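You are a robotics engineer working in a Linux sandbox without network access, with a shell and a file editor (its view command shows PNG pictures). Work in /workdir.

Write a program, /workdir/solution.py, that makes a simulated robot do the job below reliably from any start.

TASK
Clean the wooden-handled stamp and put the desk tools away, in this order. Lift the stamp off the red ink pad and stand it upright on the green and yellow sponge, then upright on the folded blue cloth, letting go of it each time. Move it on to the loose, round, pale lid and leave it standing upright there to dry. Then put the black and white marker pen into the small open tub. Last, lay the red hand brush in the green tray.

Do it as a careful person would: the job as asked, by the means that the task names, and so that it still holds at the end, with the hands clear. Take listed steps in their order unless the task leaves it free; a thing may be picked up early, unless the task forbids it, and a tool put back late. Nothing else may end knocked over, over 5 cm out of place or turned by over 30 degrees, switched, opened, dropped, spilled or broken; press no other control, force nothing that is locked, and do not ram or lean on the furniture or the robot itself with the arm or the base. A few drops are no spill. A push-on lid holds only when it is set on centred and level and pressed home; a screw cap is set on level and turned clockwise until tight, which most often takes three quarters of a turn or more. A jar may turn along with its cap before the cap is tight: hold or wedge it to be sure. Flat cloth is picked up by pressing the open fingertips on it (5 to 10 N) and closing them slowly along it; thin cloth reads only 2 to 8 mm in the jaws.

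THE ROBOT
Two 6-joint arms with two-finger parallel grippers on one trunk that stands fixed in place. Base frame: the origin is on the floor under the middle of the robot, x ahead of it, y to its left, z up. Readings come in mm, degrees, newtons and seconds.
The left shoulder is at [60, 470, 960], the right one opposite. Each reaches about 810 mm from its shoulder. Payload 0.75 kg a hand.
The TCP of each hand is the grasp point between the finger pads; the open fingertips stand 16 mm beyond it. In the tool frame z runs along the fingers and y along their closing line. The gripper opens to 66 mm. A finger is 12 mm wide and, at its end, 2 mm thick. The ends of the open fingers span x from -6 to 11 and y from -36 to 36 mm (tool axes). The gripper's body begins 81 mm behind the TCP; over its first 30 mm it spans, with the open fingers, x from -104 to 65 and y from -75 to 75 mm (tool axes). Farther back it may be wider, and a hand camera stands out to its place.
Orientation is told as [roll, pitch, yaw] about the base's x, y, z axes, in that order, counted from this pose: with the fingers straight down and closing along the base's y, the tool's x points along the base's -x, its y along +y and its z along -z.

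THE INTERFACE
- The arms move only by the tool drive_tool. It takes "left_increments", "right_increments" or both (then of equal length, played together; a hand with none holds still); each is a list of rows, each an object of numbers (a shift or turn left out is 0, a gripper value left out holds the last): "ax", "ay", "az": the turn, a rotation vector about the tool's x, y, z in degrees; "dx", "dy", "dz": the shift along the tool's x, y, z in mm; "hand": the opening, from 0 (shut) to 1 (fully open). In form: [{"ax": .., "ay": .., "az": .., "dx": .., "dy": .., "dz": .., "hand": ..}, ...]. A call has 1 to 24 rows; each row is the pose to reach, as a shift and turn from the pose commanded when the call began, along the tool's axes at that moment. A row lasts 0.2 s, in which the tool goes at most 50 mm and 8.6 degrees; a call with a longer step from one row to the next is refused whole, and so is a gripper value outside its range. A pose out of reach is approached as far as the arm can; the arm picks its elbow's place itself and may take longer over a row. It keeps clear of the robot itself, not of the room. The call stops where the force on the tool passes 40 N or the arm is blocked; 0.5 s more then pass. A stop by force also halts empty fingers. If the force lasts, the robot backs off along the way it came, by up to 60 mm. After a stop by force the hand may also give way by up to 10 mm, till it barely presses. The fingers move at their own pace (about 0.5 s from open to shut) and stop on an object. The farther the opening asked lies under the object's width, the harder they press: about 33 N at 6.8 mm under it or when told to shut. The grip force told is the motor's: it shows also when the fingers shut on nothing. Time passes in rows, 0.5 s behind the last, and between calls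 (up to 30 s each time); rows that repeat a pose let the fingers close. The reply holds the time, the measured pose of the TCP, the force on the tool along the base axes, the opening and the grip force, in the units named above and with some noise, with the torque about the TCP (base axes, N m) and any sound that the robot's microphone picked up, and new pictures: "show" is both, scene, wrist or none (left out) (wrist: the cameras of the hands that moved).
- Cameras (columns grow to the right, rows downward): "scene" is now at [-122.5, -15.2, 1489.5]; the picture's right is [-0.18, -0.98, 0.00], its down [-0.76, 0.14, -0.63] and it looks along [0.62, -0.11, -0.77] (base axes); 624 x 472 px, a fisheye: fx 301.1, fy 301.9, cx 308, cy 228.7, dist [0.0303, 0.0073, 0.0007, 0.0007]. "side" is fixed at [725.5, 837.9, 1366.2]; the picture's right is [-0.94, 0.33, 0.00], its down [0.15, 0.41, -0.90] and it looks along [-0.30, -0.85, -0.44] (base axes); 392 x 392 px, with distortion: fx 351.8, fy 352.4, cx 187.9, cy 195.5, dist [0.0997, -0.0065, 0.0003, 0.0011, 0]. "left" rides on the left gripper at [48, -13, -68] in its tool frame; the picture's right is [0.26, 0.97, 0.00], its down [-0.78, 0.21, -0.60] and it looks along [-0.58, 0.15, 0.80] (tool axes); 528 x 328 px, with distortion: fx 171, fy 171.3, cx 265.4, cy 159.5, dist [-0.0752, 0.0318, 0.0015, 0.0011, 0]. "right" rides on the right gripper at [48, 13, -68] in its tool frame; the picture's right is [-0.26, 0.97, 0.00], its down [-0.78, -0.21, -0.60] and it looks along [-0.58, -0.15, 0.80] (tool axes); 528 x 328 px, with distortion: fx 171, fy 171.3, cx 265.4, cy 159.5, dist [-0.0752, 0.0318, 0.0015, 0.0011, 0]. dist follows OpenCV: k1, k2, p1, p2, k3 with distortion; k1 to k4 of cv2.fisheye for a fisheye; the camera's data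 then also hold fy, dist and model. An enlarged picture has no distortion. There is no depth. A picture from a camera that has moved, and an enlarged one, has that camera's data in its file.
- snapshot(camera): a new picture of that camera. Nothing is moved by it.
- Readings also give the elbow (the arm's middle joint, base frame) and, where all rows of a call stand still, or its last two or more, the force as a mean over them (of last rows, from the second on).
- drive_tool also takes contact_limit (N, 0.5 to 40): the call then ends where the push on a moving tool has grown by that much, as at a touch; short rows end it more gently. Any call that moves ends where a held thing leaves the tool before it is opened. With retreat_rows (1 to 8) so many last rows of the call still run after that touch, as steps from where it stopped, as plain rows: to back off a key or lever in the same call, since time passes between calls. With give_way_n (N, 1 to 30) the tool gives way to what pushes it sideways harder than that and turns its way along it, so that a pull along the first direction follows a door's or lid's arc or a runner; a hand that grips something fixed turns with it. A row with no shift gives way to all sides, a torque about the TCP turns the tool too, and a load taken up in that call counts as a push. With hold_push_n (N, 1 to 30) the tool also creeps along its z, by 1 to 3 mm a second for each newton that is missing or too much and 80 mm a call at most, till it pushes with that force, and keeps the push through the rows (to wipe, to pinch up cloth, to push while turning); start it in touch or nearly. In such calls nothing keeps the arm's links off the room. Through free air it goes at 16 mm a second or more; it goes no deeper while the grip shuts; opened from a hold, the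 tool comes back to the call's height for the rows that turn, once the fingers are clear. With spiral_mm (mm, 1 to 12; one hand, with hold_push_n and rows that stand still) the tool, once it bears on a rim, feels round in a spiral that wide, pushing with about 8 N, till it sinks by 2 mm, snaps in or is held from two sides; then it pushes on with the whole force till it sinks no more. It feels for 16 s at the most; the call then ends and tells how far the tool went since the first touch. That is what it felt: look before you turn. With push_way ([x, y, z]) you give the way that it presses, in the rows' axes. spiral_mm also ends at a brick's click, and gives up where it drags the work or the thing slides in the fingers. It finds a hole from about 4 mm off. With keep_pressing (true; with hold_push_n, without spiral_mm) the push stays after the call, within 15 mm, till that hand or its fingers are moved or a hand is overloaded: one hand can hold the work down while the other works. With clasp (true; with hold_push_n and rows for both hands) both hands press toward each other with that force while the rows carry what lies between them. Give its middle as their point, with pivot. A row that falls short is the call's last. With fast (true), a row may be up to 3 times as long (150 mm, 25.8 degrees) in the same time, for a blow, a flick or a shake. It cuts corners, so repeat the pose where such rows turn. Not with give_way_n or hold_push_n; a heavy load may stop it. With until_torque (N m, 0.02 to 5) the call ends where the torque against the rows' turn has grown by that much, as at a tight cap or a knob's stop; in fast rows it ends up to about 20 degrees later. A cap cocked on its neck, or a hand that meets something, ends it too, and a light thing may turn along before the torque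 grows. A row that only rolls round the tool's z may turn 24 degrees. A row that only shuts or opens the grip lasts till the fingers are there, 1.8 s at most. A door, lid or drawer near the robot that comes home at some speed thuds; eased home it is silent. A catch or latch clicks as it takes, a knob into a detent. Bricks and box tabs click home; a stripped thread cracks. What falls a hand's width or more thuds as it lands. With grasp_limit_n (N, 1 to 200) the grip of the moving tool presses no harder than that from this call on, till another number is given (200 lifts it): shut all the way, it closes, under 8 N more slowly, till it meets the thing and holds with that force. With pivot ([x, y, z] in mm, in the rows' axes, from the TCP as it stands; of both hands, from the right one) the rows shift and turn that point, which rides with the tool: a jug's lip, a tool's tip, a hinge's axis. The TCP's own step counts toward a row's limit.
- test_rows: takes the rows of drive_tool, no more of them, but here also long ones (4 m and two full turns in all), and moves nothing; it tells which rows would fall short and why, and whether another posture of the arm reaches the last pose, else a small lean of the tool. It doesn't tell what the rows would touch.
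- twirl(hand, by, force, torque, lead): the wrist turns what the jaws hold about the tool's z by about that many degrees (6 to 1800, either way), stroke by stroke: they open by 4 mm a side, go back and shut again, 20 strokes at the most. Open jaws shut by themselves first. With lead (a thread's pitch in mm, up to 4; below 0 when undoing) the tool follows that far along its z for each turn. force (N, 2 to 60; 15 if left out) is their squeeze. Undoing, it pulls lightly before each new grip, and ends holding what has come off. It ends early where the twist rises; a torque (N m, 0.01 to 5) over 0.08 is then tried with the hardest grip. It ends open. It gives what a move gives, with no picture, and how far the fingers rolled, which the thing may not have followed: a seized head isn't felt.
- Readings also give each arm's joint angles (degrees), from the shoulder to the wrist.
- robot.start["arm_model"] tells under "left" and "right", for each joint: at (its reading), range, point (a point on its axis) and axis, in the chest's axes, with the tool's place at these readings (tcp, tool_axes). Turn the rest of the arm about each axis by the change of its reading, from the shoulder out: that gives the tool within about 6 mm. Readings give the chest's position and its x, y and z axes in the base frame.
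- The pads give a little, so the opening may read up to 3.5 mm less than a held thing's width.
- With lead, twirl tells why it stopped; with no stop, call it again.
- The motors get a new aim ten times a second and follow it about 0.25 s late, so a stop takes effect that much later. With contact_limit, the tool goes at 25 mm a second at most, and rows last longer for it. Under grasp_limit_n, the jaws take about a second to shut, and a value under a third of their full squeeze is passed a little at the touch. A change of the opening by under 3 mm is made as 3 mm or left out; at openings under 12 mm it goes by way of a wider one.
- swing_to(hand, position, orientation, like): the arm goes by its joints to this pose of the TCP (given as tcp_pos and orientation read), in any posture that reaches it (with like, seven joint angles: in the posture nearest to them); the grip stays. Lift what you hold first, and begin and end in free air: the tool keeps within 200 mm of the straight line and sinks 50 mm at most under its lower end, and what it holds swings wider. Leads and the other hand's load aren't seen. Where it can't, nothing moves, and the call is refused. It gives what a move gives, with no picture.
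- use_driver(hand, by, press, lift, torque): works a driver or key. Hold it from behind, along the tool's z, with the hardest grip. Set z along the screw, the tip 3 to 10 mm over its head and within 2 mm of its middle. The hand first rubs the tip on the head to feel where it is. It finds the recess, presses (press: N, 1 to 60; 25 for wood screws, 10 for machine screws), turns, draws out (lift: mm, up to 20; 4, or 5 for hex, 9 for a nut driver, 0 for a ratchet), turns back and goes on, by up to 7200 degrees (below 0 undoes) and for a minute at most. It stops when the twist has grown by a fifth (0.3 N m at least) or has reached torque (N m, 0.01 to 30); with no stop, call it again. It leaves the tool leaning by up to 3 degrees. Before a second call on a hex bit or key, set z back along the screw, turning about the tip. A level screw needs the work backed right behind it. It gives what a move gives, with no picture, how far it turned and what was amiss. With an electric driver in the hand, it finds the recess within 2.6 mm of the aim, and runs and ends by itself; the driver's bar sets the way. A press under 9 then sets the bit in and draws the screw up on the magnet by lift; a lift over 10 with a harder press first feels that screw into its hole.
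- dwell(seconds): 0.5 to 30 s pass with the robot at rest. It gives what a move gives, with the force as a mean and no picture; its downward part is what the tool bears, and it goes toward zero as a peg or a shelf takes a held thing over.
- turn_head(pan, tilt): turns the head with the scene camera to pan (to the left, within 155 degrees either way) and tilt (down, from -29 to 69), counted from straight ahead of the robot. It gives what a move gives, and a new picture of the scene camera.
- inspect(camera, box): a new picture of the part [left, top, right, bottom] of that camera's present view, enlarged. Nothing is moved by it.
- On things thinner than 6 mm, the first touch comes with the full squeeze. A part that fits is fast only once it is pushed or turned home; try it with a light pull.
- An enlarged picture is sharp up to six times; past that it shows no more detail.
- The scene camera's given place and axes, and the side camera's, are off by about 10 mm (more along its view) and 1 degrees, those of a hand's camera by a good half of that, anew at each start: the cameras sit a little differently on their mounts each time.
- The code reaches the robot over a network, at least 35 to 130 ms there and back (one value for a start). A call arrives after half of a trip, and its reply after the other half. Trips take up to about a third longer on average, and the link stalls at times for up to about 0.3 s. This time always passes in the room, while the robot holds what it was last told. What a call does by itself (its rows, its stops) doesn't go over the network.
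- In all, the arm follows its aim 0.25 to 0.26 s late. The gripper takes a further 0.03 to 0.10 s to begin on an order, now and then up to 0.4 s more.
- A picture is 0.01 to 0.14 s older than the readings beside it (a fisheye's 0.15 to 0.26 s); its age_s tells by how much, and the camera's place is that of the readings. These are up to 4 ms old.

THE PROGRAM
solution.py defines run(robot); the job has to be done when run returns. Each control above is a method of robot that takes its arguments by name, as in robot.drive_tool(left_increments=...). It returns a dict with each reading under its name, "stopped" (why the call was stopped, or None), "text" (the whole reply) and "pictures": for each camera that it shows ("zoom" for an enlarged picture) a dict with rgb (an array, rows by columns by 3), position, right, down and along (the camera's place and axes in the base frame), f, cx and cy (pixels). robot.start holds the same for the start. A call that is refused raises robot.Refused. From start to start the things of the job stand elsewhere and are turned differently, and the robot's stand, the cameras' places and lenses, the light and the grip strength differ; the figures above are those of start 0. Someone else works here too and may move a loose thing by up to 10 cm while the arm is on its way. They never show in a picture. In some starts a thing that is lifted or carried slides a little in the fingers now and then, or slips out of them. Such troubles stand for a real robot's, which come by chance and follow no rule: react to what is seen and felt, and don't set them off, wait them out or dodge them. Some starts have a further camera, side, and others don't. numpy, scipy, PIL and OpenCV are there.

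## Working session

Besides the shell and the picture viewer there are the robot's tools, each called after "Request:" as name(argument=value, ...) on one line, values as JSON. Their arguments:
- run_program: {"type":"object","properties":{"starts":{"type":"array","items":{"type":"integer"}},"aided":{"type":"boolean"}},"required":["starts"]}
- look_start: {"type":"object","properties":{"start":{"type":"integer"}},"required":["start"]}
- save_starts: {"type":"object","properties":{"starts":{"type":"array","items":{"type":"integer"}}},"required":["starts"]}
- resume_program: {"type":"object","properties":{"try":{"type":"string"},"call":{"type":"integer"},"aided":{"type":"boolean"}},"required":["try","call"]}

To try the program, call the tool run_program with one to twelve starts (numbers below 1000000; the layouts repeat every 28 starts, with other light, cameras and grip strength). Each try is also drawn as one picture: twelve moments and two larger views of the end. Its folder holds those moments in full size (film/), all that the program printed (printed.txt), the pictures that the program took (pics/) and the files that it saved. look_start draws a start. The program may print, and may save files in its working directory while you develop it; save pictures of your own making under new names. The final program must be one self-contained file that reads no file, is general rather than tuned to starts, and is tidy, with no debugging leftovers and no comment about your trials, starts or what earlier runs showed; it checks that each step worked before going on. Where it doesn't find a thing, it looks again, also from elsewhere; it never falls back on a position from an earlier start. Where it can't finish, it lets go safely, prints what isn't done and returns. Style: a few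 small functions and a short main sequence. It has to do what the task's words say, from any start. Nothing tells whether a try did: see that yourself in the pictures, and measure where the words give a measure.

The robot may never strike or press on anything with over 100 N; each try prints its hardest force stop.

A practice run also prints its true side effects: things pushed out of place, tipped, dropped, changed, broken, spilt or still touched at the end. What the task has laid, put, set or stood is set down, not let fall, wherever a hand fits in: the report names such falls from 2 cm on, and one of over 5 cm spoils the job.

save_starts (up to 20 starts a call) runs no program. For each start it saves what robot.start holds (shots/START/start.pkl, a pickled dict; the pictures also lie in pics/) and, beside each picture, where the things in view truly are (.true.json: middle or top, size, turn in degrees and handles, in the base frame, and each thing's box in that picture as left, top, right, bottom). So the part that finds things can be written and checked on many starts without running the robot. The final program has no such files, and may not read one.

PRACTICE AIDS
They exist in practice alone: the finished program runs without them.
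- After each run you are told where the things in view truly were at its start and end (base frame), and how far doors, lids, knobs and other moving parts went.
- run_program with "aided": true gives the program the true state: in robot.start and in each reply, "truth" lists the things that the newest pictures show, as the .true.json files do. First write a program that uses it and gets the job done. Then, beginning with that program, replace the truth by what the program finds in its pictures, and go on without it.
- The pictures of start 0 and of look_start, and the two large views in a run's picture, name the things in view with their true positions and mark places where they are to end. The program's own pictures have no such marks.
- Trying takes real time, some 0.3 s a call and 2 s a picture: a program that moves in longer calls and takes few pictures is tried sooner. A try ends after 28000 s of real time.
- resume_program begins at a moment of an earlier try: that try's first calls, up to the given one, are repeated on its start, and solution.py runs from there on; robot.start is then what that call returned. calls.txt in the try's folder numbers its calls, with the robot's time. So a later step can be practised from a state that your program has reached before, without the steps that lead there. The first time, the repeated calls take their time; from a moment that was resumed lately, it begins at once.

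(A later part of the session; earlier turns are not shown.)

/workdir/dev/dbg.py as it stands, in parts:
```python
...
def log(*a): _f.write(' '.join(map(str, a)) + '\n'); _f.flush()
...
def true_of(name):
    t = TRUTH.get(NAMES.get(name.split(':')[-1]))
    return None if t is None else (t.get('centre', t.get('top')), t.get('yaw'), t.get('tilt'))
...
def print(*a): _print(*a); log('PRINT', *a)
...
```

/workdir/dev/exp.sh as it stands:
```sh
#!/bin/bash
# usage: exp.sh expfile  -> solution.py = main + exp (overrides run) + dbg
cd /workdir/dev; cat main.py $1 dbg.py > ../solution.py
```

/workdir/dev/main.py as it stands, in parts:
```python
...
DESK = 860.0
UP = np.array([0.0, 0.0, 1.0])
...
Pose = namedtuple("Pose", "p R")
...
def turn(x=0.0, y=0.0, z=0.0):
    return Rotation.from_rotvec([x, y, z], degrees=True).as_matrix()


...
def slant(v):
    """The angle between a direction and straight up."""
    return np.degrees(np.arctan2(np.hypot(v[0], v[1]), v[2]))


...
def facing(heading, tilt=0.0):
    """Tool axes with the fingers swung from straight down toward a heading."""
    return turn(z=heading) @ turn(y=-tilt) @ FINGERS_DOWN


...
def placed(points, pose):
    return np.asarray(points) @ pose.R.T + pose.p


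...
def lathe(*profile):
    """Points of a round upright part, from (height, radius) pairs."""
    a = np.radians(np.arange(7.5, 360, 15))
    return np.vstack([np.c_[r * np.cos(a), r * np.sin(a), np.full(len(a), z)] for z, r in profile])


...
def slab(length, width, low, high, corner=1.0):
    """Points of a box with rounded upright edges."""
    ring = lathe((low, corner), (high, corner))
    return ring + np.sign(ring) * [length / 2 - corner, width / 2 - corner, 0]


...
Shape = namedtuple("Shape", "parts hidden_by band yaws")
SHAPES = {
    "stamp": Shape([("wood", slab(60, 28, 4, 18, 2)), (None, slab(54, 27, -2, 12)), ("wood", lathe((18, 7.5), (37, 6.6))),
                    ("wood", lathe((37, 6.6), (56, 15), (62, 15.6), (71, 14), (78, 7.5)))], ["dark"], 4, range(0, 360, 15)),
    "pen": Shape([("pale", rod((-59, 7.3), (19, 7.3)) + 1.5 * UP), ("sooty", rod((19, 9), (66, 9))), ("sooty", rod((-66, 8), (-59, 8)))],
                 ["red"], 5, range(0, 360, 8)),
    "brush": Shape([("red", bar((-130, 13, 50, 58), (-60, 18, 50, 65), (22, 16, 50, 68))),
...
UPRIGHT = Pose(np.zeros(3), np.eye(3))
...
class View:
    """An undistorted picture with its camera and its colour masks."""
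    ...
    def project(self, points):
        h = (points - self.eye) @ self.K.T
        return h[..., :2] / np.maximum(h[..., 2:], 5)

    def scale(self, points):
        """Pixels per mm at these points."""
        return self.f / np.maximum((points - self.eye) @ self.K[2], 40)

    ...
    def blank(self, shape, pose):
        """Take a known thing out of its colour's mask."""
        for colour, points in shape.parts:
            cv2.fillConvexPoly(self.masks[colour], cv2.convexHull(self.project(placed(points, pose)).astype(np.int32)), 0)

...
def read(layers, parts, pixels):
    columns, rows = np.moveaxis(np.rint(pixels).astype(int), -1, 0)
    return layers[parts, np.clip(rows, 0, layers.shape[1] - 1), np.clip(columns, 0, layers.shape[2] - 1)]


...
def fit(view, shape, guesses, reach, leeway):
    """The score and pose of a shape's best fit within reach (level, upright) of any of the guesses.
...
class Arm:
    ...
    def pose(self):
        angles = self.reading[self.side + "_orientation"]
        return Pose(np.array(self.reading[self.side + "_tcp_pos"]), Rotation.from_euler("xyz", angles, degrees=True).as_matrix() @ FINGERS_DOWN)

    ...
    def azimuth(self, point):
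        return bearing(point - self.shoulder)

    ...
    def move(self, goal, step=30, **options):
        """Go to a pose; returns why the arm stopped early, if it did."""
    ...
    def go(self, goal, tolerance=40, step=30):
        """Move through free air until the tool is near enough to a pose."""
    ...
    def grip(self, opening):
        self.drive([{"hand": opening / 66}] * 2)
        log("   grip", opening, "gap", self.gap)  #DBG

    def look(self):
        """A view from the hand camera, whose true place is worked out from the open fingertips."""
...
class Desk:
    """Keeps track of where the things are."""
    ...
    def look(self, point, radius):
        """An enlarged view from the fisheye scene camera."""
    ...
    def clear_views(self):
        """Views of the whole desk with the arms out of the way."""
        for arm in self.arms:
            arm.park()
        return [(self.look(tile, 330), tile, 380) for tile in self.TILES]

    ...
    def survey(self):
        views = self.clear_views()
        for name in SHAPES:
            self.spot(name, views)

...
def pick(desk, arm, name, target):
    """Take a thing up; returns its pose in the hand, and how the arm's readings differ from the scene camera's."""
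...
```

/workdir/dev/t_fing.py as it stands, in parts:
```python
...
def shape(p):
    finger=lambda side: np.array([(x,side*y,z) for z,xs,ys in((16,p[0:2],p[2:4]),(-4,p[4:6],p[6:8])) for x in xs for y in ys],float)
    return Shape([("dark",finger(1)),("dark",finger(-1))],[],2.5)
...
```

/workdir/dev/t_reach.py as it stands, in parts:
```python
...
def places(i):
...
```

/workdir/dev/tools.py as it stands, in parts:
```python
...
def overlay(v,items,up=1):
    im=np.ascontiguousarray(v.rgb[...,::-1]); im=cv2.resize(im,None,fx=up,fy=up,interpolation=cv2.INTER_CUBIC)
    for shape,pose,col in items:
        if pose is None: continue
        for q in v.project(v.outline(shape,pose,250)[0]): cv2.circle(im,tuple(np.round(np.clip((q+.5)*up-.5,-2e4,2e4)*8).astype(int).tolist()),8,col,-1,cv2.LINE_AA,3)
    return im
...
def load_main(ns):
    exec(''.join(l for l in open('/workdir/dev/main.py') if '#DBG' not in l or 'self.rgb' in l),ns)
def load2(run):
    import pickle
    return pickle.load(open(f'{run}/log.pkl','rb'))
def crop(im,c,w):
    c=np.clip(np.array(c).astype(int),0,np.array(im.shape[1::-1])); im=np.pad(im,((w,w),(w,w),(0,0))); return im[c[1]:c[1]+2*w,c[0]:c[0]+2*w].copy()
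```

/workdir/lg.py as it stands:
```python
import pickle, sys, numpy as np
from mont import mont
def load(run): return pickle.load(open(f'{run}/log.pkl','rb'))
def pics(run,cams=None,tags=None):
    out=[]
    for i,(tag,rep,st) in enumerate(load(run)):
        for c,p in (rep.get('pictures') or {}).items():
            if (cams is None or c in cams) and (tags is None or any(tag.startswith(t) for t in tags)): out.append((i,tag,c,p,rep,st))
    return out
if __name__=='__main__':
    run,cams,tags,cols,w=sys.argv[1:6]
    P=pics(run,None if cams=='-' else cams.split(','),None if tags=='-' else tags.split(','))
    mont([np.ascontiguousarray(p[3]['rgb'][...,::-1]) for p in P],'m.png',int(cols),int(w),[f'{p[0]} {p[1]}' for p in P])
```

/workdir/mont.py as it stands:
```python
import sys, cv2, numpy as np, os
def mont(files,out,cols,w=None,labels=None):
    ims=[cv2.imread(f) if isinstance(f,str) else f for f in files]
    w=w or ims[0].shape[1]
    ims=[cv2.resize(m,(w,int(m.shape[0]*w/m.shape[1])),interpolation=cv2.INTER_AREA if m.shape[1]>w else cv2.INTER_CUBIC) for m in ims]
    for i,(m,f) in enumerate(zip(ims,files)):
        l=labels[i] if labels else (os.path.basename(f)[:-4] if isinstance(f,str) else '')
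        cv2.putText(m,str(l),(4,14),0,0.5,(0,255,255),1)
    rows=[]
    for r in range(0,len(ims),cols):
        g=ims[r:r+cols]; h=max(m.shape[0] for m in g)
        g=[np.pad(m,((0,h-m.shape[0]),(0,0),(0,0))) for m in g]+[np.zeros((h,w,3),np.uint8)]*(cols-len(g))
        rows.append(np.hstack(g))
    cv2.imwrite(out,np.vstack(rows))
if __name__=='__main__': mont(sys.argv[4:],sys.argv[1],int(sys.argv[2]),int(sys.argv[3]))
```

View /workdir/m.png

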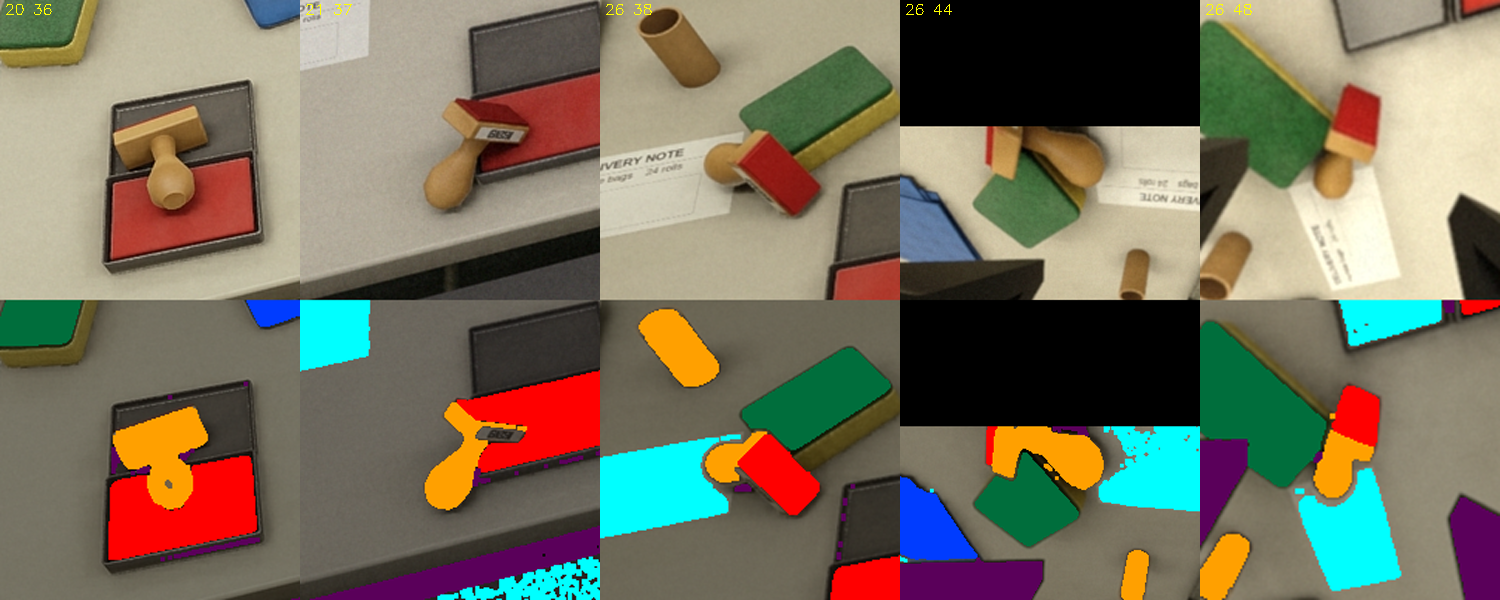

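```bash
cd /workdir && cat > dev/x3.py <<'E'

# experiment: drop the stamp on purpose and take pictures
def run(robot):
    desk = Desk(robot); desk.survey(); arm = desk.arms[0]
    pick(desk, arm, 'stamp', 'sponge')
    rng = np.random.default_rng(int(abs(robot.start['left_tcp_pos'][1]) * 10))
    goal = desk.places[rng.choice(['cloth', 'sponge', 'cloth'])].p
    arm.move(Pose(arm.pose.p + (goal - arm.pose.p) * [1, 1, 0] * rng.uniform(0.3, 0.8), arm.pose.R))
    arm.grip(66); robot.dwell(seconds=1); desk.clear_views()
    c = np.array(true_of('stamp')[0], float); log('DROPPED', TRUTH['rubber stamp'])
    if c[2] > 800:
        desk.look(c, 230)
        arm = desk.arms[int(c[1] < 0)]
        axes = facing(arm.azimuth(c) + rng.uniform(-60, 60))
        arm.go(Pose(c - axes @ [-32, 0, 180], axes)); arm.go(Pose(c - axes @ [-32, 0, 135], axes)); arm.look()
        arm.go(Pose(c + 60 * UP, axes)); arm.look()
    print(true_of('stamp'))
E
dev/exp.sh x3.py
```

```text
(no output)
```

Request:
run_program(starts=[29,30,31,32,34,38,39,40], aided=true)

```text
start 29: the program ran to its end; ended at 54 s after 35 calls; force stops 0; side effects: stamp was dropped, not set down; picture: runs/016_start29/film.png
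truly, at the start (base frame, mm): rubber stamp middle [274.0, 118.0, 913.0], turned -90.0 degrees; sponge middle [552.0, 193.0, 876.0]; folded cleaning cloth middle [460.0, -12.0, 870.0], turned 0.0 degrees; lid middle [290.0, -42.0, 865.0], turned -90.0 degrees; marker pen middle [242.0, -170.0, 869.0], turned 127.0 degrees; tub top [381.0, -198.0, 864.0], turned -67.0 degrees; hand brush middle [279.0, -454.0, 899.0], turned 82.0 degrees; display tray top [458.0, -469.0, 864.0], turned 103.0 degrees; display tray middle [458.0, -469.0, 880.0], turned 103.0 degrees; small bowl cover tub middle [381.0, -198.0, 894.0], turned -67.0 degrees; kitchen scale middle [555.0, 493.0, 869.0], turned 0.0 degrees; delivery note middle [420.0, 318.0, 860.0], turned -90.0 degrees; empty label core middle [530.0, 298.0, 891.0], turned -90.0 degrees; kitchen scale tare button middle [610.0, 407.0, 879.0], slid to -0.0 (shut 0.0, open 2.0); print key middle [693.0, 412.0, 901.0], slid to -0.0 (shut 0.0, open 4.0); clear key middle [693.0, 354.0, 901.0], slid to -0.0 (shut 0.0, open 4.0)
truly, at the end (base frame, mm): rubber stamp middle [470.0, 174.0, 899.0], turned -90.0 degrees; sponge middle [552.0, 193.0, 876.0]; folded cleaning cloth middle [460.0, -12.0, 870.0], turned 0.0 degrees; lid middle [290.0, -42.0, 865.0], turned -90.0 degrees; marker pen middle [242.0, -170.0, 869.0], turned 127.0 degrees; tub top [381.0, -198.0, 864.0], turned -67.0 degrees; hand brush middle [279.0, -454.0, 899.0], turned 82.0 degrees; display tray top [458.0, -469.0, 864.0], turned 103.0 degrees; empty label core middle [530.0, 298.0, 891.0], turned -90.0 degrees; delivery note middle [420.0, 318.0, 860.0], turned -90.0 degrees; ink pad middle [309.0, 118.0, 868.0], turned -90.0 degrees; front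 carton flap middle [694.0, 55.0, 1007.0], turned to 128.0 degrees (shut 0.0, open 150.0); kitchen scale tare button middle [610.0, 407.0, 879.0], slid to -0.0 (shut 0.0, open 2.0); clear key middle [693.0, 354.0, 901.0], slid to -0.0 (shut 0.0, open 4.0); top bench drawer middle [431.0, 352.0, 728.0], slid to 0.0 (shut 0.0, open 400.0); handle bag roll middle [752.0, 57.0, 890.0], turned -90.0 degrees
truly, parts that move: kitchen scale tare button slides from 0 (shut) to 2 (open) mm: -0 at the start, -0 to -0 on the way, -0 at the end; print key slides from 0 (shut) to 4 (open) mm: -0 at the start, -0 to -0 on the way, -0 at the end; clear key slides from 0 (shut) to 4 (open) mm: -0 at the start, -0 to -0 on the way, -0 at the end; top bench drawer slides from 0 (shut) to 400 (open) mm: 0 at the start, 0 to 0 on the way, 0 at the end; front carton flap turns from 0 (shut) to 150 (open) degrees: 128 at the start, 128 to 128 on the way, 128 at the end; left carton flap turns from 0 (shut) to 150 (open) degrees: 108 at the start, 108 to 108 on the way, 108 at the end
([470.0, 174.0, 899.0], -90.0, 0)

start 30: the program ran to its end; ended at 60 s after 38 calls; force stops 0; side effects: stamp tipped; stamp was dropped, not set down; picture: runs/016_start30/film.png
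truly, at the start (base frame, mm): rubber stamp middle [274.0, 88.0, 913.0], turned -90.0 degrees; sponge middle [521.0, 146.0, 876.0]; folded cleaning cloth middle [548.0, -30.0, 870.0], turned 97.0 degrees; lid middle [290.0, -72.0, 865.0], turned -90.0 degrees; marker pen middle [219.0, -340.0, 869.0], turned -91.0 degrees; tub top [440.0, -272.0, 864.0], turned -80.0 degrees; hand brush middle [280.0, -411.0, 899.0], turned -90.0 degrees; display tray top [418.0, -567.0, 864.0], turned 84.0 degrees; small bowl cover tub middle [440.0, -272.0, 894.0], turned -80.0 degrees; kitchen scale middle [555.0, 463.0, 869.0], turned 0.0 degrees; display tray middle [418.0, -567.0, 880.0], turned 84.0 degrees; delivery note middle [420.0, 288.0, 860.0], turned -90.0 degrees; empty label core middle [530.0, 268.0, 891.0], turned -90.0 degrees; print key middle [693.0, 362.0, 901.0], slid to -0.0 (shut 0.0, open 4.0); clear key middle [693.0, 304.0, 901.0], slid to -0.0 (shut 0.0, open 4.0); slim tear-off film roll middle [665.0, -600.0, 883.0], turned -89.0 degrees
truly, at the end (base frame, mm): rubber stamp middle [417.0, 3.0, 876.0], turned -76.0 degrees; sponge middle [521.0, 146.0, 876.0]; folded cleaning cloth middle [549.0, -30.0, 870.0], turned 97.0 degrees; lid middle [290.0, -72.0, 865.0], turned -90.0 degrees; marker pen middle [219.0, -340.0, 869.0], turned -91.0 degrees; tub top [440.0, -272.0, 864.0], turned -80.0 degrees; hand brush middle [280.0, -411.0, 899.0], turned -90.0 degrees; display tray top [418.0, -567.0, 864.0], turned 84.0 degrees; ink pad middle [310.0, 88.0, 868.0], turned -90.0 degrees; small bowl cover tub middle [440.0, -272.0, 894.0], turned -80.0 degrees; front carton flap middle [694.0, 5.0, 1007.0], turned to 128.0 degrees (shut 0.0, open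 150.0); empty label core middle [530.0, 268.0, 891.0], turned -90.0 degrees; delivery note middle [420.0, 288.0, 860.0], turned -90.0 degrees; top bench drawer middle [431.0, 302.0, 728.0], slid to 0.0 (shut 0.0, open 400.0); handle bag roll middle [779.0, 7.0, 935.0], turned -90.0 degrees; open carton middle [805.0, 5.0, 916.0], turned -90.0 degrees
truly, parts that move: print key slides from 0 (shut) to 4 (open) mm: -0 at the start, -0 to -0 on the way, -0 at the end; clear key slides from 0 (shut) to 4 (open) mm: -0 at the start, -0 to -0 on the way, -0 at the end; kitchen scale tare button slides from 0 (shut) to 2 (open) mm: -0 at the start, -0 to -0 on the way, -0 at the end; top bench drawer slides from 0 (shut) to 400 (open) mm: 0 at the start, 0 to 0 on the way, 0 at the end; front carton flap turns from 0 (shut) to 150 (open) degrees: 128 at the start, 128 to 128 on the way, 128 at the end; left carton flap turns from 0 (shut) to 150 (open) degrees: 108 at the start, 108 to 108 on the way, 108 at the end
([417.0, 3.0, 876.0], -76.0, 89)

start 31: the program ran to its end; ended at 57 s after 36 calls; force stops 0; side effects: stamp tipped; stamp was dropped, not set down; picture: runs/016_start31/film.png
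truly, at the start (base frame, mm): rubber stamp middle [274.0, 105.0, 913.0], turned -90.0 degrees; sponge middle [567.0, 187.0, 876.0]; folded cleaning cloth middle [569.0, -5.0, 870.0], turned -47.0 degrees; lid middle [290.0, -55.0, 865.0], turned -90.0 degrees; marker pen middle [268.0, -188.0, 869.0], turned 21.0 degrees; tub top [539.0, -206.0, 864.0], turned -124.0 degrees; hand brush middle [251.0, -505.0, 899.0], turned 79.0 degrees; display tray top [455.0, -497.0, 864.0], turned 99.0 degrees; delivery note middle [420.0, 305.0, 860.0], turned -90.0 degrees; small bowl cover tub middle [539.0, -206.0, 894.0], turned -124.0 degrees; kitchen scale middle [555.0, 480.0, 869.0], turned 0.0 degrees; empty label core middle [530.0, 285.0, 891.0], turned -90.0 degrees; display tray middle [455.0, -497.0, 880.0], turned 99.0 degrees
truly, at the end (base frame, mm): rubber stamp middle [318.0, -9.0, 876.0], turned 2.0 degrees; sponge middle [567.0, 187.0, 876.0]; folded cleaning cloth middle [569.0, -5.0, 870.0], turned -47.0 degrees; lid middle [246.0, -71.0, 865.0], turned -85.0 degrees; marker pen middle [268.0, -188.0, 869.0], turned 21.0 degrees; tub top [539.0, -206.0, 864.0], turned -124.0 degrees; hand brush middle [251.0, -505.0, 899.0], turned 79.0 degrees; display tray top [455.0, -497.0, 864.0], turned 99.0 degrees; ink pad middle [310.0, 107.0, 868.0], turned -89.0 degrees; small bowl cover tub middle [539.0, -206.0, 894.0], turned -124.0 degrees; delivery note middle [420.0, 305.0, 860.0], turned -90.0 degrees; empty label core middle [530.0, 285.0, 891.0], turned -90.0 degrees; kitchen scale middle [555.0, 480.0, 869.0], turned 0.0 degrees; front carton flap middle [694.0, 55.0, 1007.0], turned to 128.0 degrees (shut 0.0, open 150.0); top bench drawer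 middle [431.0, 352.0, 728.0], slid to 0.0 (shut 0.0, open 400.0)
truly, parts that move: kitchen scale tare button slides from 0 (shut) to 2 (open) mm: -0 at the start, -0 to -0 on the way, -0 at the end; top bench drawer slides from 0 (shut) to 400 (open) mm: 0 at the start, 0 to 0 on the way, 0 at the end; front carton flap turns from 0 (shut) to 150 (open) degrees: 128 at the start, 128 to 128 on the way, 128 at the end; clear key slides from 0 (shut) to 4 (open) mm: -0 at the start, -0 to -0 on the way, -0 at the end
([318.0, -9.0, 876.0], 2.0, 89)

start 32: the program ran to its end; ended at 59 s after 36 calls; force stops 0; side effects: stamp tipped; stamp was dropped, not set down; picture: runs/016_start32/film.png
truly, at the start (base frame, mm): rubber stamp middle [274.0, 108.0, 913.0], turned -90.0 degrees; sponge middle [570.0, 175.0, 876.0]; folded cleaning cloth middle [506.0, -25.0, 870.0], turned -85.0 degrees; lid middle [290.0, -52.0, 865.0], turned -90.0 degrees; marker pen middle [277.0, -178.0, 869.0], turned -31.0 degrees; tub top [436.0, -198.0, 864.0], turned -66.0 degrees; hand brush middle [241.0, -438.0, 899.0], turned 87.0 degrees; display tray top [445.0, -435.0, 864.0], turned -92.0 degrees; ink pad middle [310.0, 108.0, 868.0], turned -90.0 degrees; small bowl cover tub middle [436.0, -198.0, 894.0], turned -66.0 degrees; display tray middle [445.0, -435.0, 880.0], turned -92.0 degrees; delivery note middle [420.0, 308.0, 860.0], turned -90.0 degrees; empty label core middle [530.0, 288.0, 891.0], turned -90.0 degrees; front carton flap middle [694.0, 5.0, 1007.0], turned to 128.0 degrees (shut 0.0, open 150.0)
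truly, at the end (base frame, mm): rubber stamp middle [366.0, -27.0, 883.0], turned 90.0 degrees; sponge middle [570.0, 175.0, 876.0]; folded cleaning cloth middle [506.0, -25.0, 870.0], turned -85.0 degrees; lid middle [290.0, -52.0, 865.0], turned -90.0 degrees; marker pen middle [277.0, -178.0, 869.0], turned -31.0 degrees; tub top [436.0, -198.0, 864.0], turned -66.0 degrees; hand brush middle [241.0, -438.0, 899.0], turned 87.0 degrees; display tray top [445.0, -435.0, 864.0], turned -92.0 degrees; ink pad middle [310.0, 109.0, 868.0], turned -90.0 degrees; small bowl cover tub middle [436.0, -198.0, 894.0], turned -66.0 degrees; front carton flap middle [694.0, 5.0, 1007.0], turned to 128.0 degrees (shut 0.0, open 150.0); delivery note middle [420.0, 308.0, 860.0], turned -90.0 degrees; empty label core middle [530.0, 288.0, 891.0], turned -90.0 degrees; kitchen scale middle [555.0, 483.0, 869.0], turned 0.0 degrees; top bench drawer middle [431.0, 302.0, 728.0], slid to 0.0 (shut 0.0, open 400.0); display tray middle [445.0, -435.0, 880.0], turned -92.0 degrees
truly, parts that move: front carton flap turns from 0 (shut) to 150 (open) degrees: 128 at the start, 128 to 128 on the way, 128 at the end; kitchen scale tare button slides from 0 (shut) to 2 (open) mm: -0 at the start, -0 to -0 on the way, -0 at the end; top bench drawer slides from 0 (shut) to 400 (open) mm: 0 at the start, 0 to 0 on the way, 0 at the end; clear key slides from 0 (shut) to 4 (open) mm: -0 at the start, -0 to -0 on the way, -0 at the end
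([366.0, -27.0, 883.0], 90.0, 107)

start 34: the program ran to its end; ended at 51 s after 34 calls; force stops 0; side effects: stamp tipped; stamp was dropped, not set down; picture: runs/016_start34/film.png
truly, at the start (base frame, mm): rubber stamp middle [242.0, 180.0, 913.0], turned -90.0 degrees; sponge middle [296.0, 299.0, 876.0]; folded cleaning cloth middle [486.0, 140.0, 870.0], turned -51.0 degrees; lid middle [258.0, 20.0, 865.0], turned -90.0 degrees; marker pen middle [242.0, -175.0, 869.0], turned 73.0 degrees; tub top [343.0, -143.0, 864.0], turned -149.0 degrees; hand brush middle [227.0, -414.0, 899.0], turned -86.0 degrees; display tray top [502.0, -310.0, 864.0], turned -178.0 degrees; small bowl cover tub middle [343.0, -143.0, 894.0], turned -149.0 degrees; ink pad middle [278.0, 180.0, 868.0], turned -90.0 degrees; display tray middle [502.0, -310.0, 880.0], turned -178.0 degrees; delivery note middle [388.0, 380.0, 860.0], turned -90.0 degrees; empty label core middle [498.0, 360.0, 891.0], turned -90.0 degrees; front carton flap middle [694.0, 5.0, 1007.0], turned to 128.0 degrees (shut 0.0, open 150.0)
truly, at the end (base frame, mm): rubber stamp middle [350.0, 240.0, 879.0], turned -108.0 degrees; sponge middle [300.0, 307.0, 876.0]; folded cleaning cloth middle [486.0, 140.0, 870.0], turned -51.0 degrees; lid middle [258.0, 20.0, 865.0], turned -90.0 degrees; marker pen middle [242.0, -175.0, 869.0], turned 73.0 degrees; tub top [343.0, -143.0, 864.0], turned -149.0 degrees; hand brush middle [227.0, -414.0, 899.0], turned -86.0 degrees; display tray top [502.0, -310.0, 864.0], turned -178.0 degrees; ink pad middle [278.0, 181.0, 868.0], turned -91.0 degrees; delivery note middle [388.0, 380.0, 860.0], turned -90.0 degrees;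 empty label core middle [498.0, 360.0, 891.0], turned -90.0 degrees; top bench drawer middle [431.0, 302.0, 728.0], slid to 0.0 (shut 0.0, open 400.0); clear key middle [693.0, 304.0, 901.0], slid to -0.0 (shut 0.0, open 4.0); print key middle [693.0, 362.0, 901.0], slid to -0.0 (shut 0.0, open 4.0); kitchen scale middle [523.0, 555.0, 869.0], turned 0.0 degrees; small bowl cover tub middle [343.0, -143.0, 894.0], turned -149.0 degrees
truly, parts that move: front carton flap turns from 0 (shut) to 150 (open) degrees: 128 at the start, 128 to 128 on the way, 128 at the end; kitchen scale tare button slides from 0 (shut) to 2 (open) mm: -0 at the start, -0 to -0 on the way, -0 at the end; top bench drawer slides from 0 (shut) to 400 (open) mm: 0 at the start, 0 to 0 on the way, 0 at the end; clear key slides from 0 (shut) to 4 (open) mm: -0 at the start, -0 to -0 on the way, -0 at the end; print key slides from 0 (shut) to 4 (open) mm: -0 at the start, -0 to -0 on the way, -0 at the end; station power switch turns from -12 (shut) to 12 (open) degrees: 12 at the start, 12 to 12 on the way, 12 at the end
([350.0, 240.0, 879.0], -108.0, 97)

start 38: the program ran to its end; ended at 55 s after 36 calls; force stops 0; side effects: stamp tipped; stamp was dropped, not set down; picture: runs/016_start38/film.png
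truly, at the start (base frame, mm): rubber stamp middle [324.0, 218.0, 913.0], turned -90.0 degrees; sponge middle [497.0, 274.0, 876.0]; folded cleaning cloth middle [510.0, 88.0, 870.0], turned 0.0 degrees; lid middle [340.0, 58.0, 865.0], turned -90.0 degrees; marker pen middle [271.0, -113.0, 869.0], turned 102.0 degrees; tub top [437.0, -82.0, 864.0], turned 179.0 degrees; hand brush middle [330.0, -281.0, 899.0], turned -90.0 degrees; display tray top [461.0, -329.0, 864.0], turned 87.0 degrees; small bowl cover tub middle [437.0, -82.0, 894.0], turned 179.0 degrees; ink pad middle [360.0, 218.0, 868.0], turned -90.0 degrees; display tray middle [461.0, -329.0, 880.0], turned 87.0 degrees
truly, at the end (base frame, mm): rubber stamp middle [357.0, 122.0, 876.0], turned -84.0 degrees; sponge middle [497.0, 274.0, 876.0]; folded cleaning cloth middle [511.0, 88.0, 870.0], turned 0.0 degrees; lid middle [342.0, 21.0, 865.0], turned -94.0 degrees; marker pen middle [271.0, -113.0, 869.0], turned 102.0 degrees; tub top [437.0, -82.0, 864.0], turned 179.0 degrees; hand brush middle [330.0, -281.0, 899.0], turned -90.0 degrees; display tray top [461.0, -329.0, 864.0], turned 87.0 degrees; ink pad middle [360.0, 226.0, 868.0], turned -91.0 degrees; small bowl cover tub middle [437.0, -82.0, 894.0], turned 179.0 degrees; delivery note middle [470.0, 418.0, 860.0], turned -90.0 degrees; empty label core middle [580.0, 398.0, 891.0], turned -90.0 degrees; front carton flap middle [744.0, 155.0, 1007.0], turned to 128.0 degrees (shut 0.0, open 150.0); top bench drawer middle [481.0, 452.0, 728.0], slid to 0.0 (shut 0.0, open 400.0)
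truly, parts that move: kitchen scale tare button slides from 0 (shut) to 2 (open) mm: -0 at the start, -0 to -0 on the way, -0 at the end; top bench drawer slides from 0 (shut) to 400 (open) mm: 0 at the start, 0 to 0 on the way, 0 at the end; front carton flap turns from 0 (shut) to 150 (open) degrees: 128 at the start, 128 to 128 on the way, 128 at the end
([357.0, 122.0, 876.0], -84.0, 89)

start 39: the program ran to its end; ended at 51 s after 33 calls; force stops 0; side effects: stamp tipped; stamp was dropped, not set down; picture: runs/016_start39/film.png
truly, at the start (base frame, mm): rubber stamp middle [274.0, 214.0, 913.0], turned -90.0 degrees; sponge middle [434.0, 297.0, 876.0]; folded cleaning cloth middle [502.0, 88.0, 870.0], turned 179.0 degrees; lid middle [290.0, 54.0, 865.0], turned -90.0 degrees; marker pen middle [263.0, -48.0, 869.0], turned -152.0 degrees; tub top [407.0, -94.0, 864.0], turned 122.0 degrees; hand brush middle [243.0, -412.0, 899.0], turned 94.0 degrees; display tray top [474.0, -363.0, 864.0], turned -74.0 degrees; small bowl cover tub middle [407.0, -94.0, 894.0], turned 122.0 degrees; ink pad middle [310.0, 214.0, 868.0], turned -90.0 degrees; display tray middle [474.0, -363.0, 880.0], turned -74.0 degrees; front carton flap middle [694.0, 205.0, 1007.0], turned to 128.0 degrees (shut 0.0, open 150.0); delivery note middle [420.0, 414.0, 860.0], turned -90.0 degrees
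truly, at the end (base frame, mm): rubber stamp middle [425.0, 93.0, 894.0], turned -49.0 degrees; sponge middle [434.0, 297.0, 876.0]; folded cleaning cloth middle [503.0, 87.0, 870.0], turned 179.0 degrees; lid middle [290.0, 54.0, 865.0], turned -90.0 degrees; marker pen middle [263.0, -48.0, 869.0], turned -152.0 degrees; tub top [407.0, -94.0, 864.0], turned 122.0 degrees; hand brush middle [243.0, -412.0, 899.0], turned 94.0 degrees; display tray top [474.0, -363.0, 864.0], turned -74.0 degrees; small bowl cover tub middle [407.0, -94.0, 894.0], turned 122.0 degrees; ink pad middle [309.0, 215.0, 868.0], turned -90.0 degrees; front carton flap middle [694.0, 205.0, 1007.0], turned to 128.0 degrees (shut 0.0, open 150.0); empty label core middle [530.0, 394.0, 891.0], turned -90.0 degrees; delivery note middle [420.0, 414.0, 860.0], turned -90.0 degrees; right carton flap middle [805.0, 31.0, 1010.0], turned to 112.0 degrees (shut 0.0, open 150.0); open carton middle [805.0, 205.0, 916.0], turned -90.0 degrees; handle bag roll middle [831.0, 205.0, 935.0], turned -90.0 degrees
truly, parts that move: front carton flap turns from 0 (shut) to 150 (open) degrees: 128 at the start, 128 to 128 on the way, 128 at the end; top bench drawer slides from 0 (shut) to 400 (open) mm: 0 at the start, 0 to 0 on the way, 0 at the end; kitchen scale tare button slides from 0 (shut) to 2 (open) mm: -0 at the start, -0 to -0 on the way, -0 at the end; right carton flap turns from 0 (shut) to 150 (open) degrees: 112 at the start, 112 to 112 on the way, 112 at the end
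([425.0, 93.0, 894.0], -49.0, 84)

start 40: the program ran to its end; ended at 55 s after 36 calls; force stops 0; side effects: stamp tipped; stamp was dropped, not set down; picture: runs/016_start40/film.png
truly, at the start (base frame, mm): rubber stamp middle [324.0, 218.0, 913.0], turned -90.0 degrees; sponge middle [599.0, 272.0, 876.0]; folded cleaning cloth middle [611.0, 83.0, 870.0], turned 113.0 degrees; lid middle [340.0, 58.0, 865.0], turned -90.0 degrees; marker pen middle [303.0, -62.0, 869.0], turned -133.0 degrees; tub top [525.0, -87.0, 864.0], turned 108.0 degrees; hand brush middle [281.0, -412.0, 899.0], turned 87.0 degrees; display tray top [479.0, -429.0, 864.0], turned -96.0 degrees; ink pad middle [360.0, 218.0, 868.0], turned -90.0 degrees; small bowl cover tub middle [525.0, -87.0, 894.0], turned 108.0 degrees
truly, at the end (base frame, mm): rubber stamp middle [399.0, 147.0, 878.0], turned -101.0 degrees; sponge middle [599.0, 272.0, 876.0]; folded cleaning cloth middle [611.0, 83.0, 870.0], turned 113.0 degrees; lid middle [340.0, 58.0, 865.0], turned -90.0 degrees; marker pen middle [303.0, -62.0, 869.0], turned -133.0 degrees; tub top [525.0, -87.0, 864.0], turned 108.0 degrees; hand brush middle [281.0, -412.0, 899.0], turned 87.0 degrees; display tray top [479.0, -429.0, 864.0], turned -96.0 degrees; ink pad middle [359.0, 224.0, 868.0], turned -90.0 degrees; small bowl cover tub middle [525.0, -87.0, 894.0], turned 108.0 degrees; delivery note middle [470.0, 418.0, 860.0], turned -90.0 degrees; empty label core middle [580.0, 398.0, 891.0], turned -90.0 degrees; front carton flap middle [744.0, 155.0, 1007.0], turned to 128.0 degrees (shut 0.0, open 150.0); top bench drawer middle [481.0, 452.0, 728.0], slid to 0.0 (shut 0.0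, open 400.0); handle bag roll middle [802.0, 157.0, 890.0], turned -90.0 degrees; handle bag roll middle [829.0, 157.0, 935.0], turned -90.0 degrees
truly, parts that move: kitchen scale tare button slides from 0 (shut) to 2 (open) mm: -0 at the start, -0 to -0 on the way, -0 at the end; top bench drawer slides from 0 (shut) to 400 (open) mm: 0 at the start, 0 to 0 on the way, 0 at the end; front carton flap turns from 0 (shut) to 150 (open) degrees: 128 at the start, 128 to 128 on the way, 128 at the end; right carton flap turns from 0 (shut) to 150 (open) degrees: 112 at the start, 112 to 112 on the way, 112 at the end
([399.0, 147.0, 878.0], -101.0, 95)
```

```bash
cd /workdir && cat > dev/t_fall.py <<'E'
from tools import *
import os,time,re,ast,sys; os.chdir('/workdir'); load_main(globals())
S=SHAPES['stamp']
LYING=Shape([S.parts[0],("red",slab(57,26,-1,4)),*S.parts[2:]],["dark"],4,range(0,360,15))
CORE=Shape([("wood",lathe((0,15.5),(62,15.5)))],["dark"],4,[0])
def lying(tilt,roll):
    R=turn(x=tilt)@turn(z=roll); return Pose(-np.vstack([p for _,p in LYING.parts]).dot(R[2]).min()*UP,R)
def search2(view,shape,postures,point,radius,leeway):
    colour,points=shape.parts[0]; points=np.vstack([p for _,p in shape.parts]); guesses=[]
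    for posture in postures:
        middle=placed(points,posture).mean(0)
        spots=view.spots(colour,point[2]+middle[2])-point
        cells,counts=np.unique(np.round(spots[np.hypot(*spots.T[:2])<radius]/80)*[80,80,0],axis=0,return_counts=True)
        guesses+=[Pose(point+cell+posture.p-turn(z=yaw)@middle*[1,1,0],turn(z=yaw)@posture.R) for cell in cells[counts>5] for yaw in shape.yaws]
    return fit(view,shape,guesses,(44,0),leeway)
ims=[];labs=[]
runs=[f'015_start{r}' for r in (20,21,24,25,26)]+[f'016_start{r}' for r in (30,31,32,34,38,39,40)]
P=eval(sys.argv[1])
for r in runs:
    L,F=load2('runs/'+r); c=None
    ins=[i for i,l in enumerate(L) if l[0]=='inspect']
    k=[i for i,l in enumerate(L) if l[0]=='dwell'][0]
    t=[t for i in ins if k<i<k+22 for t in L[i][1]['truth'] if t['name']=='rubber stamp'][1]; c=np.array(t['centre'])
    after=[i for i in ins if i>k]
    if r.startswith('016'): ids=after[3:6]
    else: ids=[i for i in after if L[i][2]['camera']=='scene'][2:3]
    out=f'{r} tilt {t["tilt"]} yaw {t["yaw"]}:'
    for i in ids:
        v=View(L[i][1]['pictures']['zoom']); hand=L[i][2]['camera']!='scene'; t0=time.time()
        lw=(15,15,20,12,12,10) if hand else (20,20,0.1,12,12,10)
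        pt=np.r_[c[:2],DESK+7]
        sc,pc=search2(v,CORE,[UPRIGHT],np.r_[c[:2],DESK],380,(20,20,20*hand+.1,.01,.01,.01))
        if sc>0.7: v.blank(CORE,pc)
        s,p=search2(v,LYING,[lying(*q) for q in P],pt,200,lw)
        m=placed([0,0,39],p) if p else c
        out+=f' | core {sc:.2f} s {s:.2f} {np.round(m-c).astype(int)} t{slant(p.R[:,2]):.0f} {time.time()-t0:.0f}s'
        w=int(v.scale(c)*80); ims.append(crop(overlay(v,[(LYING,p,(0,255,0))]),v.project(c),w)); labs.append(f'{r[-2:]} {i} {s:.2f}')
    print(out)
mont(ims,'m.png',9,180,labs)
E
python3 dev/t_fall.py "[(90,0),(107,90)]"
```

```text
015_start20 tilt 78 yaw -81.0: | core 0.88 s 0.13 [  1 -17   3] t122 0s
015_start21 tilt 121 yaw 126.0: | core 0.96 s 0.42 [ -8 -10   0] t119 0s
015_start24 tilt 89 yaw -46.0: | core 1.00 s 0.39 [-4  3  7] t89 0s
015_start25 tilt 96 yaw -124.0: | core 0.98 s 0.33 [36 10 11] t121 0s
015_start26 tilt 107 yaw 54.0: | core 0.97 s 0.51 [-21  -6   7] t108 0s
016_start30 tilt 89 yaw -76.0: | core 0.32 s 0.52 [3 6 6] t92 0s | core 0.65 s 0.54 [ 6 -1 -3] t90 0s | core 0.29 s 0.52 [ 6 -2  0] t88 0s
016_start31 tilt 89 yaw 2.0: | core 0.11 s 0.60 [-6 14  6] t94 0s | core 0.73 s 0.51 [ 7 -6  0] t87 0s | core 0.74 s 0.61 [ 4 -4  0] t87 0s
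016_start32 tilt 107 yaw 90.0: | core 0.27 s 0.68 [ 1 12 -1] t94 0s | core 0.93 s 0.44 [ 5  6 -8] t110 0s | core 0.82 s 0.45 [ 4  5 -8] t109 0s
016_start34 tilt 97 yaw -108.0: | core 0.99 s 0.36 [18 10  3] t95 0s | core 0.99 s 0.44 [  4  -5 -11] t93 0s | core 0.28 s 0.16 [167 113   6] t109 0s
016_start38 tilt 89 yaw -84.0: | core 0.47 s 0.50 [-29 -12   7] t87 0s | core 0.51 s 0.48 [ 9 -1  0] t95 0s | core 0.05 s 0.58 [ 4 -2 -1] t95 0s
016_start39 tilt 84 yaw -49.0: | core 0.29 s 0.68 [ 27  -1 -10] t68 0s | core 0.32 s 0.35 [ 3 -1  9] t111 0s | core 0.32 s 0.17 [ -4  15 -11] t103 0s
016_start40 tilt 95 yaw -101.0: | core 0.89 s 0.32 [-16 -23   4] t93 0s | core 0.15 s 0.27 [ 5  5 -8] t102 0s | core 0.03 s 0.59 [  2   1 -10] t102 0s
```

View /workdir/m.png

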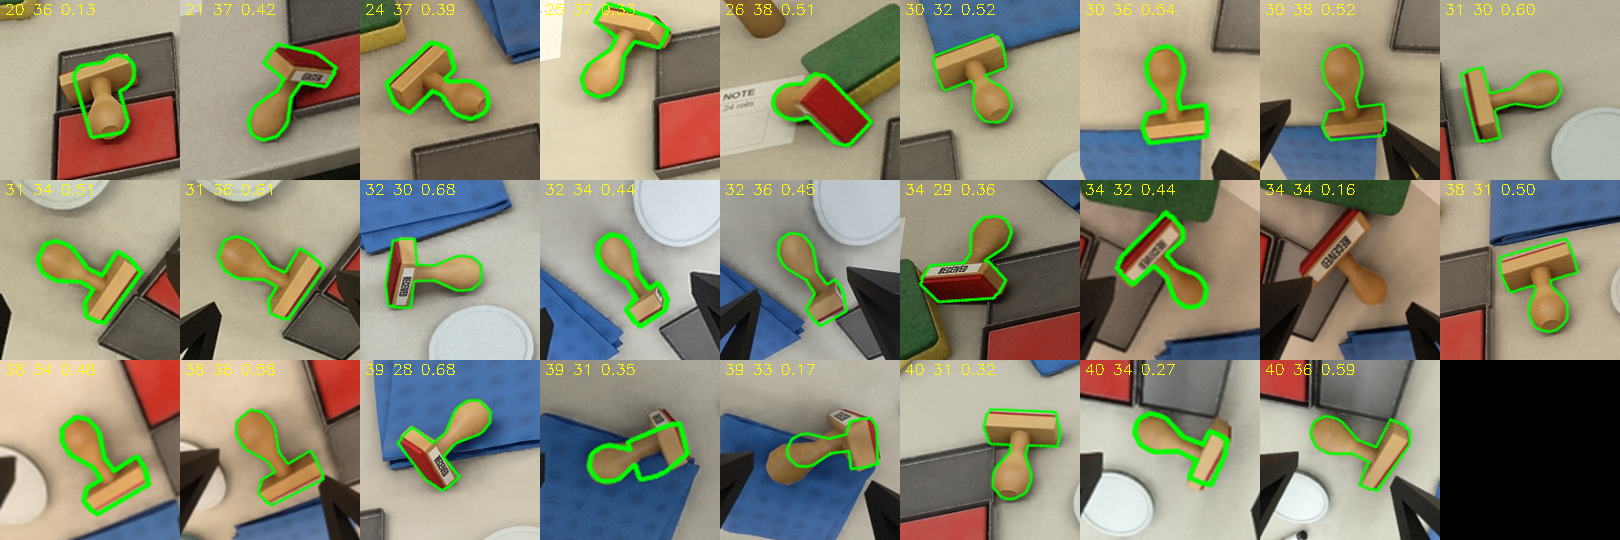

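```bash
cd /workdir && cat > dev/t_fall2.py <<'E'
exec(open('/workdir/dev/t_fall.py').read().split("ims=[]")[0])
runs=[f'015_start{r}' for r in (20,21,24,25,26)]+[f'016_start{r}' for r in (30,31,32,34,38,39,40)]
V=[]
for r in runs:
    L,F=load2('runs/'+r); ins=[i for i,l in enumerate(L) if l[0]=='inspect']; k=[i for i,l in enumerate(L) if l[0]=='dwell'][0]
    t=[t for i in ins if k<i<k+22 for t in L[i][1]['truth'] if t['name']=='rubber stamp'][1]; c=np.array(t['centre']); after=[i for i in ins if i>k]
    ids=after[3:6] if r.startswith('016') else [i for i in after if L[i][2]['camera']=='scene'][2:3]
    for i in ids:
        v=View(L[i][1]['pictures']['zoom']); hand=L[i][2]['camera']!='scene'
        sc,pc=search2(v,CORE,[UPRIGHT],np.r_[c[:2],DESK],380,(20,20,20*hand+.1,.01,.01,.01))
        if sc>0.7: v.blank(CORE,pc)
        V.append((r[-2:],i,v,hand,c))
variants={'red':LYING,'skirt':S,'skirt+red':S._replace(hidden_by=['dark','red']),
 'thin':Shape([S.parts[0],(None,slab(58,27,-4,7)),*S.parts[2:]],['dark'],4,range(0,360,15))}
for P in ([(90,0),(107,90)],[(90,0),(107,90),(72,0),(112,0),(95,45),(95,135)]):
  for n,sh in variants.items():
    LY=sh; good=[];bad=[]
    for r,i,v,hand,c in V:
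        lw=(15,15,20,12,12,10) if hand else (20,20,0.1,12,12,10); pt=np.r_[c[:2],DESK+7]
        s,p=search2(v,sh,[lying(*q) for q in P],pt,200,lw); ok=np.linalg.norm(placed([0,0,39],p)-c)<(20 if hand else 45)
        good.append(round(s,2) if ok else -round(abs(s),2))
        if not hand:
            keep={k:m.copy() for k,m in v.masks.items()}
            for k in ('wood',): cv2.circle(v.masks[k],tuple(v.project(c).astype(int).tolist()),int(v.scale(c)*90),0,-1)
            bad.append(round(search2(v,sh,[lying(*q) for q in P],pt,500,lw)[0],2)); v.masks=keep
    print(n,len(P),'med',np.median(good),' '.join(f'{g:.2f}'.replace('0.','.') for g in good),'| false',max(bad))
E
python3 dev/t_fall2.py
```

```text
red 2 med 0.46499999999999997 .13 .42 .39 .33 .51 .52 .54 .52 .60 .51 .61 .68 .44 .45 .36 .44 -.16 .50 .48 .58 .68 .35 .17 .32 .27 .59 | false 0.52
skirt 2 med 0.785 .58 .60 .90 .77 .26 .97 .92 .86 .78 .95 .96 .63 .79 .88 .38 .44 .31 .91 .94 .96 .54 .42 .62 .79 .60 .79 | false 0.79
skirt+red 2 med 0.79 .24 .65 .90 .77 .55 .97 .92 .86 .79 .95 .96 .62 .79 .88 .38 .46 .37 .91 .94 .96 .57 .42 .62 .79 .60 .79 | false 0.79
thin 2 med 0.75 .70 .60 .90 .75 .25 .97 .95 .87 .79 .95 .98 .62 .77 .73 .42 .30 .29 .94 .89 .96 .57 .43 .62 .75 .61 .80 | false 0.82
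red 6 med 0.45 .28 .42 .39 .36 .51 .53 .55 .52 .58 .51 .61 .68 .44 .40 .36 .44 -.23 .50 .46 .58 .70 .40 .06 .32 .25 .61 | false 0.52
skirt 6 med 0.785 .67 .60 .90 .78 .26 .97 .92 .86 .78 .95 .97 .63 .79 .81 .38 .44 -.33 .90 .94 .96 .62 .57 .48 .79 .60 .81 | false 0.79
skirt+red 6 med 0.79 .26 .63 .90 .78 .55 .97 .92 .86 .79 .95 .97 .62 .79 .81 .44 .49 .37 .90 .94 .96 .64 .53 .48 .79 .60 .81 | false 0.79
thin 6 med 0.76 .70 .60 .90 .78 .33 .97 .95 .87 .78 .96 .98 .60 .77 .73 .42 .35 -.36 .94 .89 .96 .63 .58 .49 .75 .64 .83 | false 0.82
```

```bash
cd /workdir && cat > dev/t_fall3.py <<'E'
exec(open('/workdir/dev/t_fall.py').read().split("ims=[]")[0])
import glob
ims=[];labs=[];res=[]
for r in sorted(glob.glob('runs/01[46]_start*')):
    L,F=load2(r); ins=[i for i,l in enumerate(L) if l[0]=='inspect' and l[2]['camera']=='scene'][:3]
    c=np.array([t for t in L[0][1]['truth'] if t['name']=='rubber stamp'][0]['centre'])
    for i,tile in zip(ins,Desk.TILES):
        v=View(L[i][1]['pictures']['zoom'])
        sc,pc=search2(v,CORE,[UPRIGHT],tile,380,(20,20,.1,.01,.01,.01))
        if tile[1]>0: print(round(sc,2),end=' ')
        onstamp=pc is not None and np.hypot(*(pc.p-c)[:2])<80
        if onstamp: print(f'[core on stamp {sc:.2f}]',end=' ')
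        if sc>0.6: v.blank(CORE,pc)
        cv2.circle(v.masks['wood'],tuple(v.project(c).astype(int).tolist()),int(v.scale(c)*90),0,-1)
        s,p=search2(v,S,[lying(90,0),lying(107,90)],tile+14*UP,380,(20,20,0.1,12,12,10))
        if p: res.append((s,r[-7:],i,crop(overlay(v,[(S,p,(0,255,0))]),v.project(p.p),60),np.round(p.p)))
res.sort(key=lambda x:-x[0]); print([(round(x[0],2),x[4][:2].tolist()) for x in res[:16]])
mont([x[3] for x in res[:16]],'m.png',8,180,[f'{x[1]} {x[0]:.2f}' for x in res[:16]])
E
python3 dev/t_fall3.py
```

```text
0.98 0.44 0.98 [core on stamp 0.44] 0.94 0.46 0.98 [core on stamp 0.34] 0.98 0.58 0.94 0.55 0.94 [core on stamp 0.34] 0.99 [core on stamp 0.47] 0.97 [core on stamp 0.32] 0.92 [core on stamp 0.35] 0.99 0.47 0.89 0.5 [(np.float64(0.87), [636.0, 438.0]), (np.float64(0.77), [538.0, 351.0]), (np.float64(0.7), [513.0, 359.0]), (np.float64(0.69), [480.0, 361.0]), (np.float64(0.69), [500.0, 272.0]), (np.float64(0.62), [478.0, 244.0]), (np.float64(0.41), [807.0, -145.0]), (np.float64(0.4), [800.0, -90.0]), (np.float64(0.4), [762.0, -71.0]), (np.float64(0.4), [754.0, 94.0]), (np.float64(0.4), [762.0, -105.0]), (np.float64(0.39), [804.0, 177.0]), (np.float64(0.39), [772.0, 165.0]), (np.float64(0.38), [782.0, -19.0]), (np.float64(0.38), [778.0, 233.0]), (np.float64(0.38), [759.0, 182.0])]
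```

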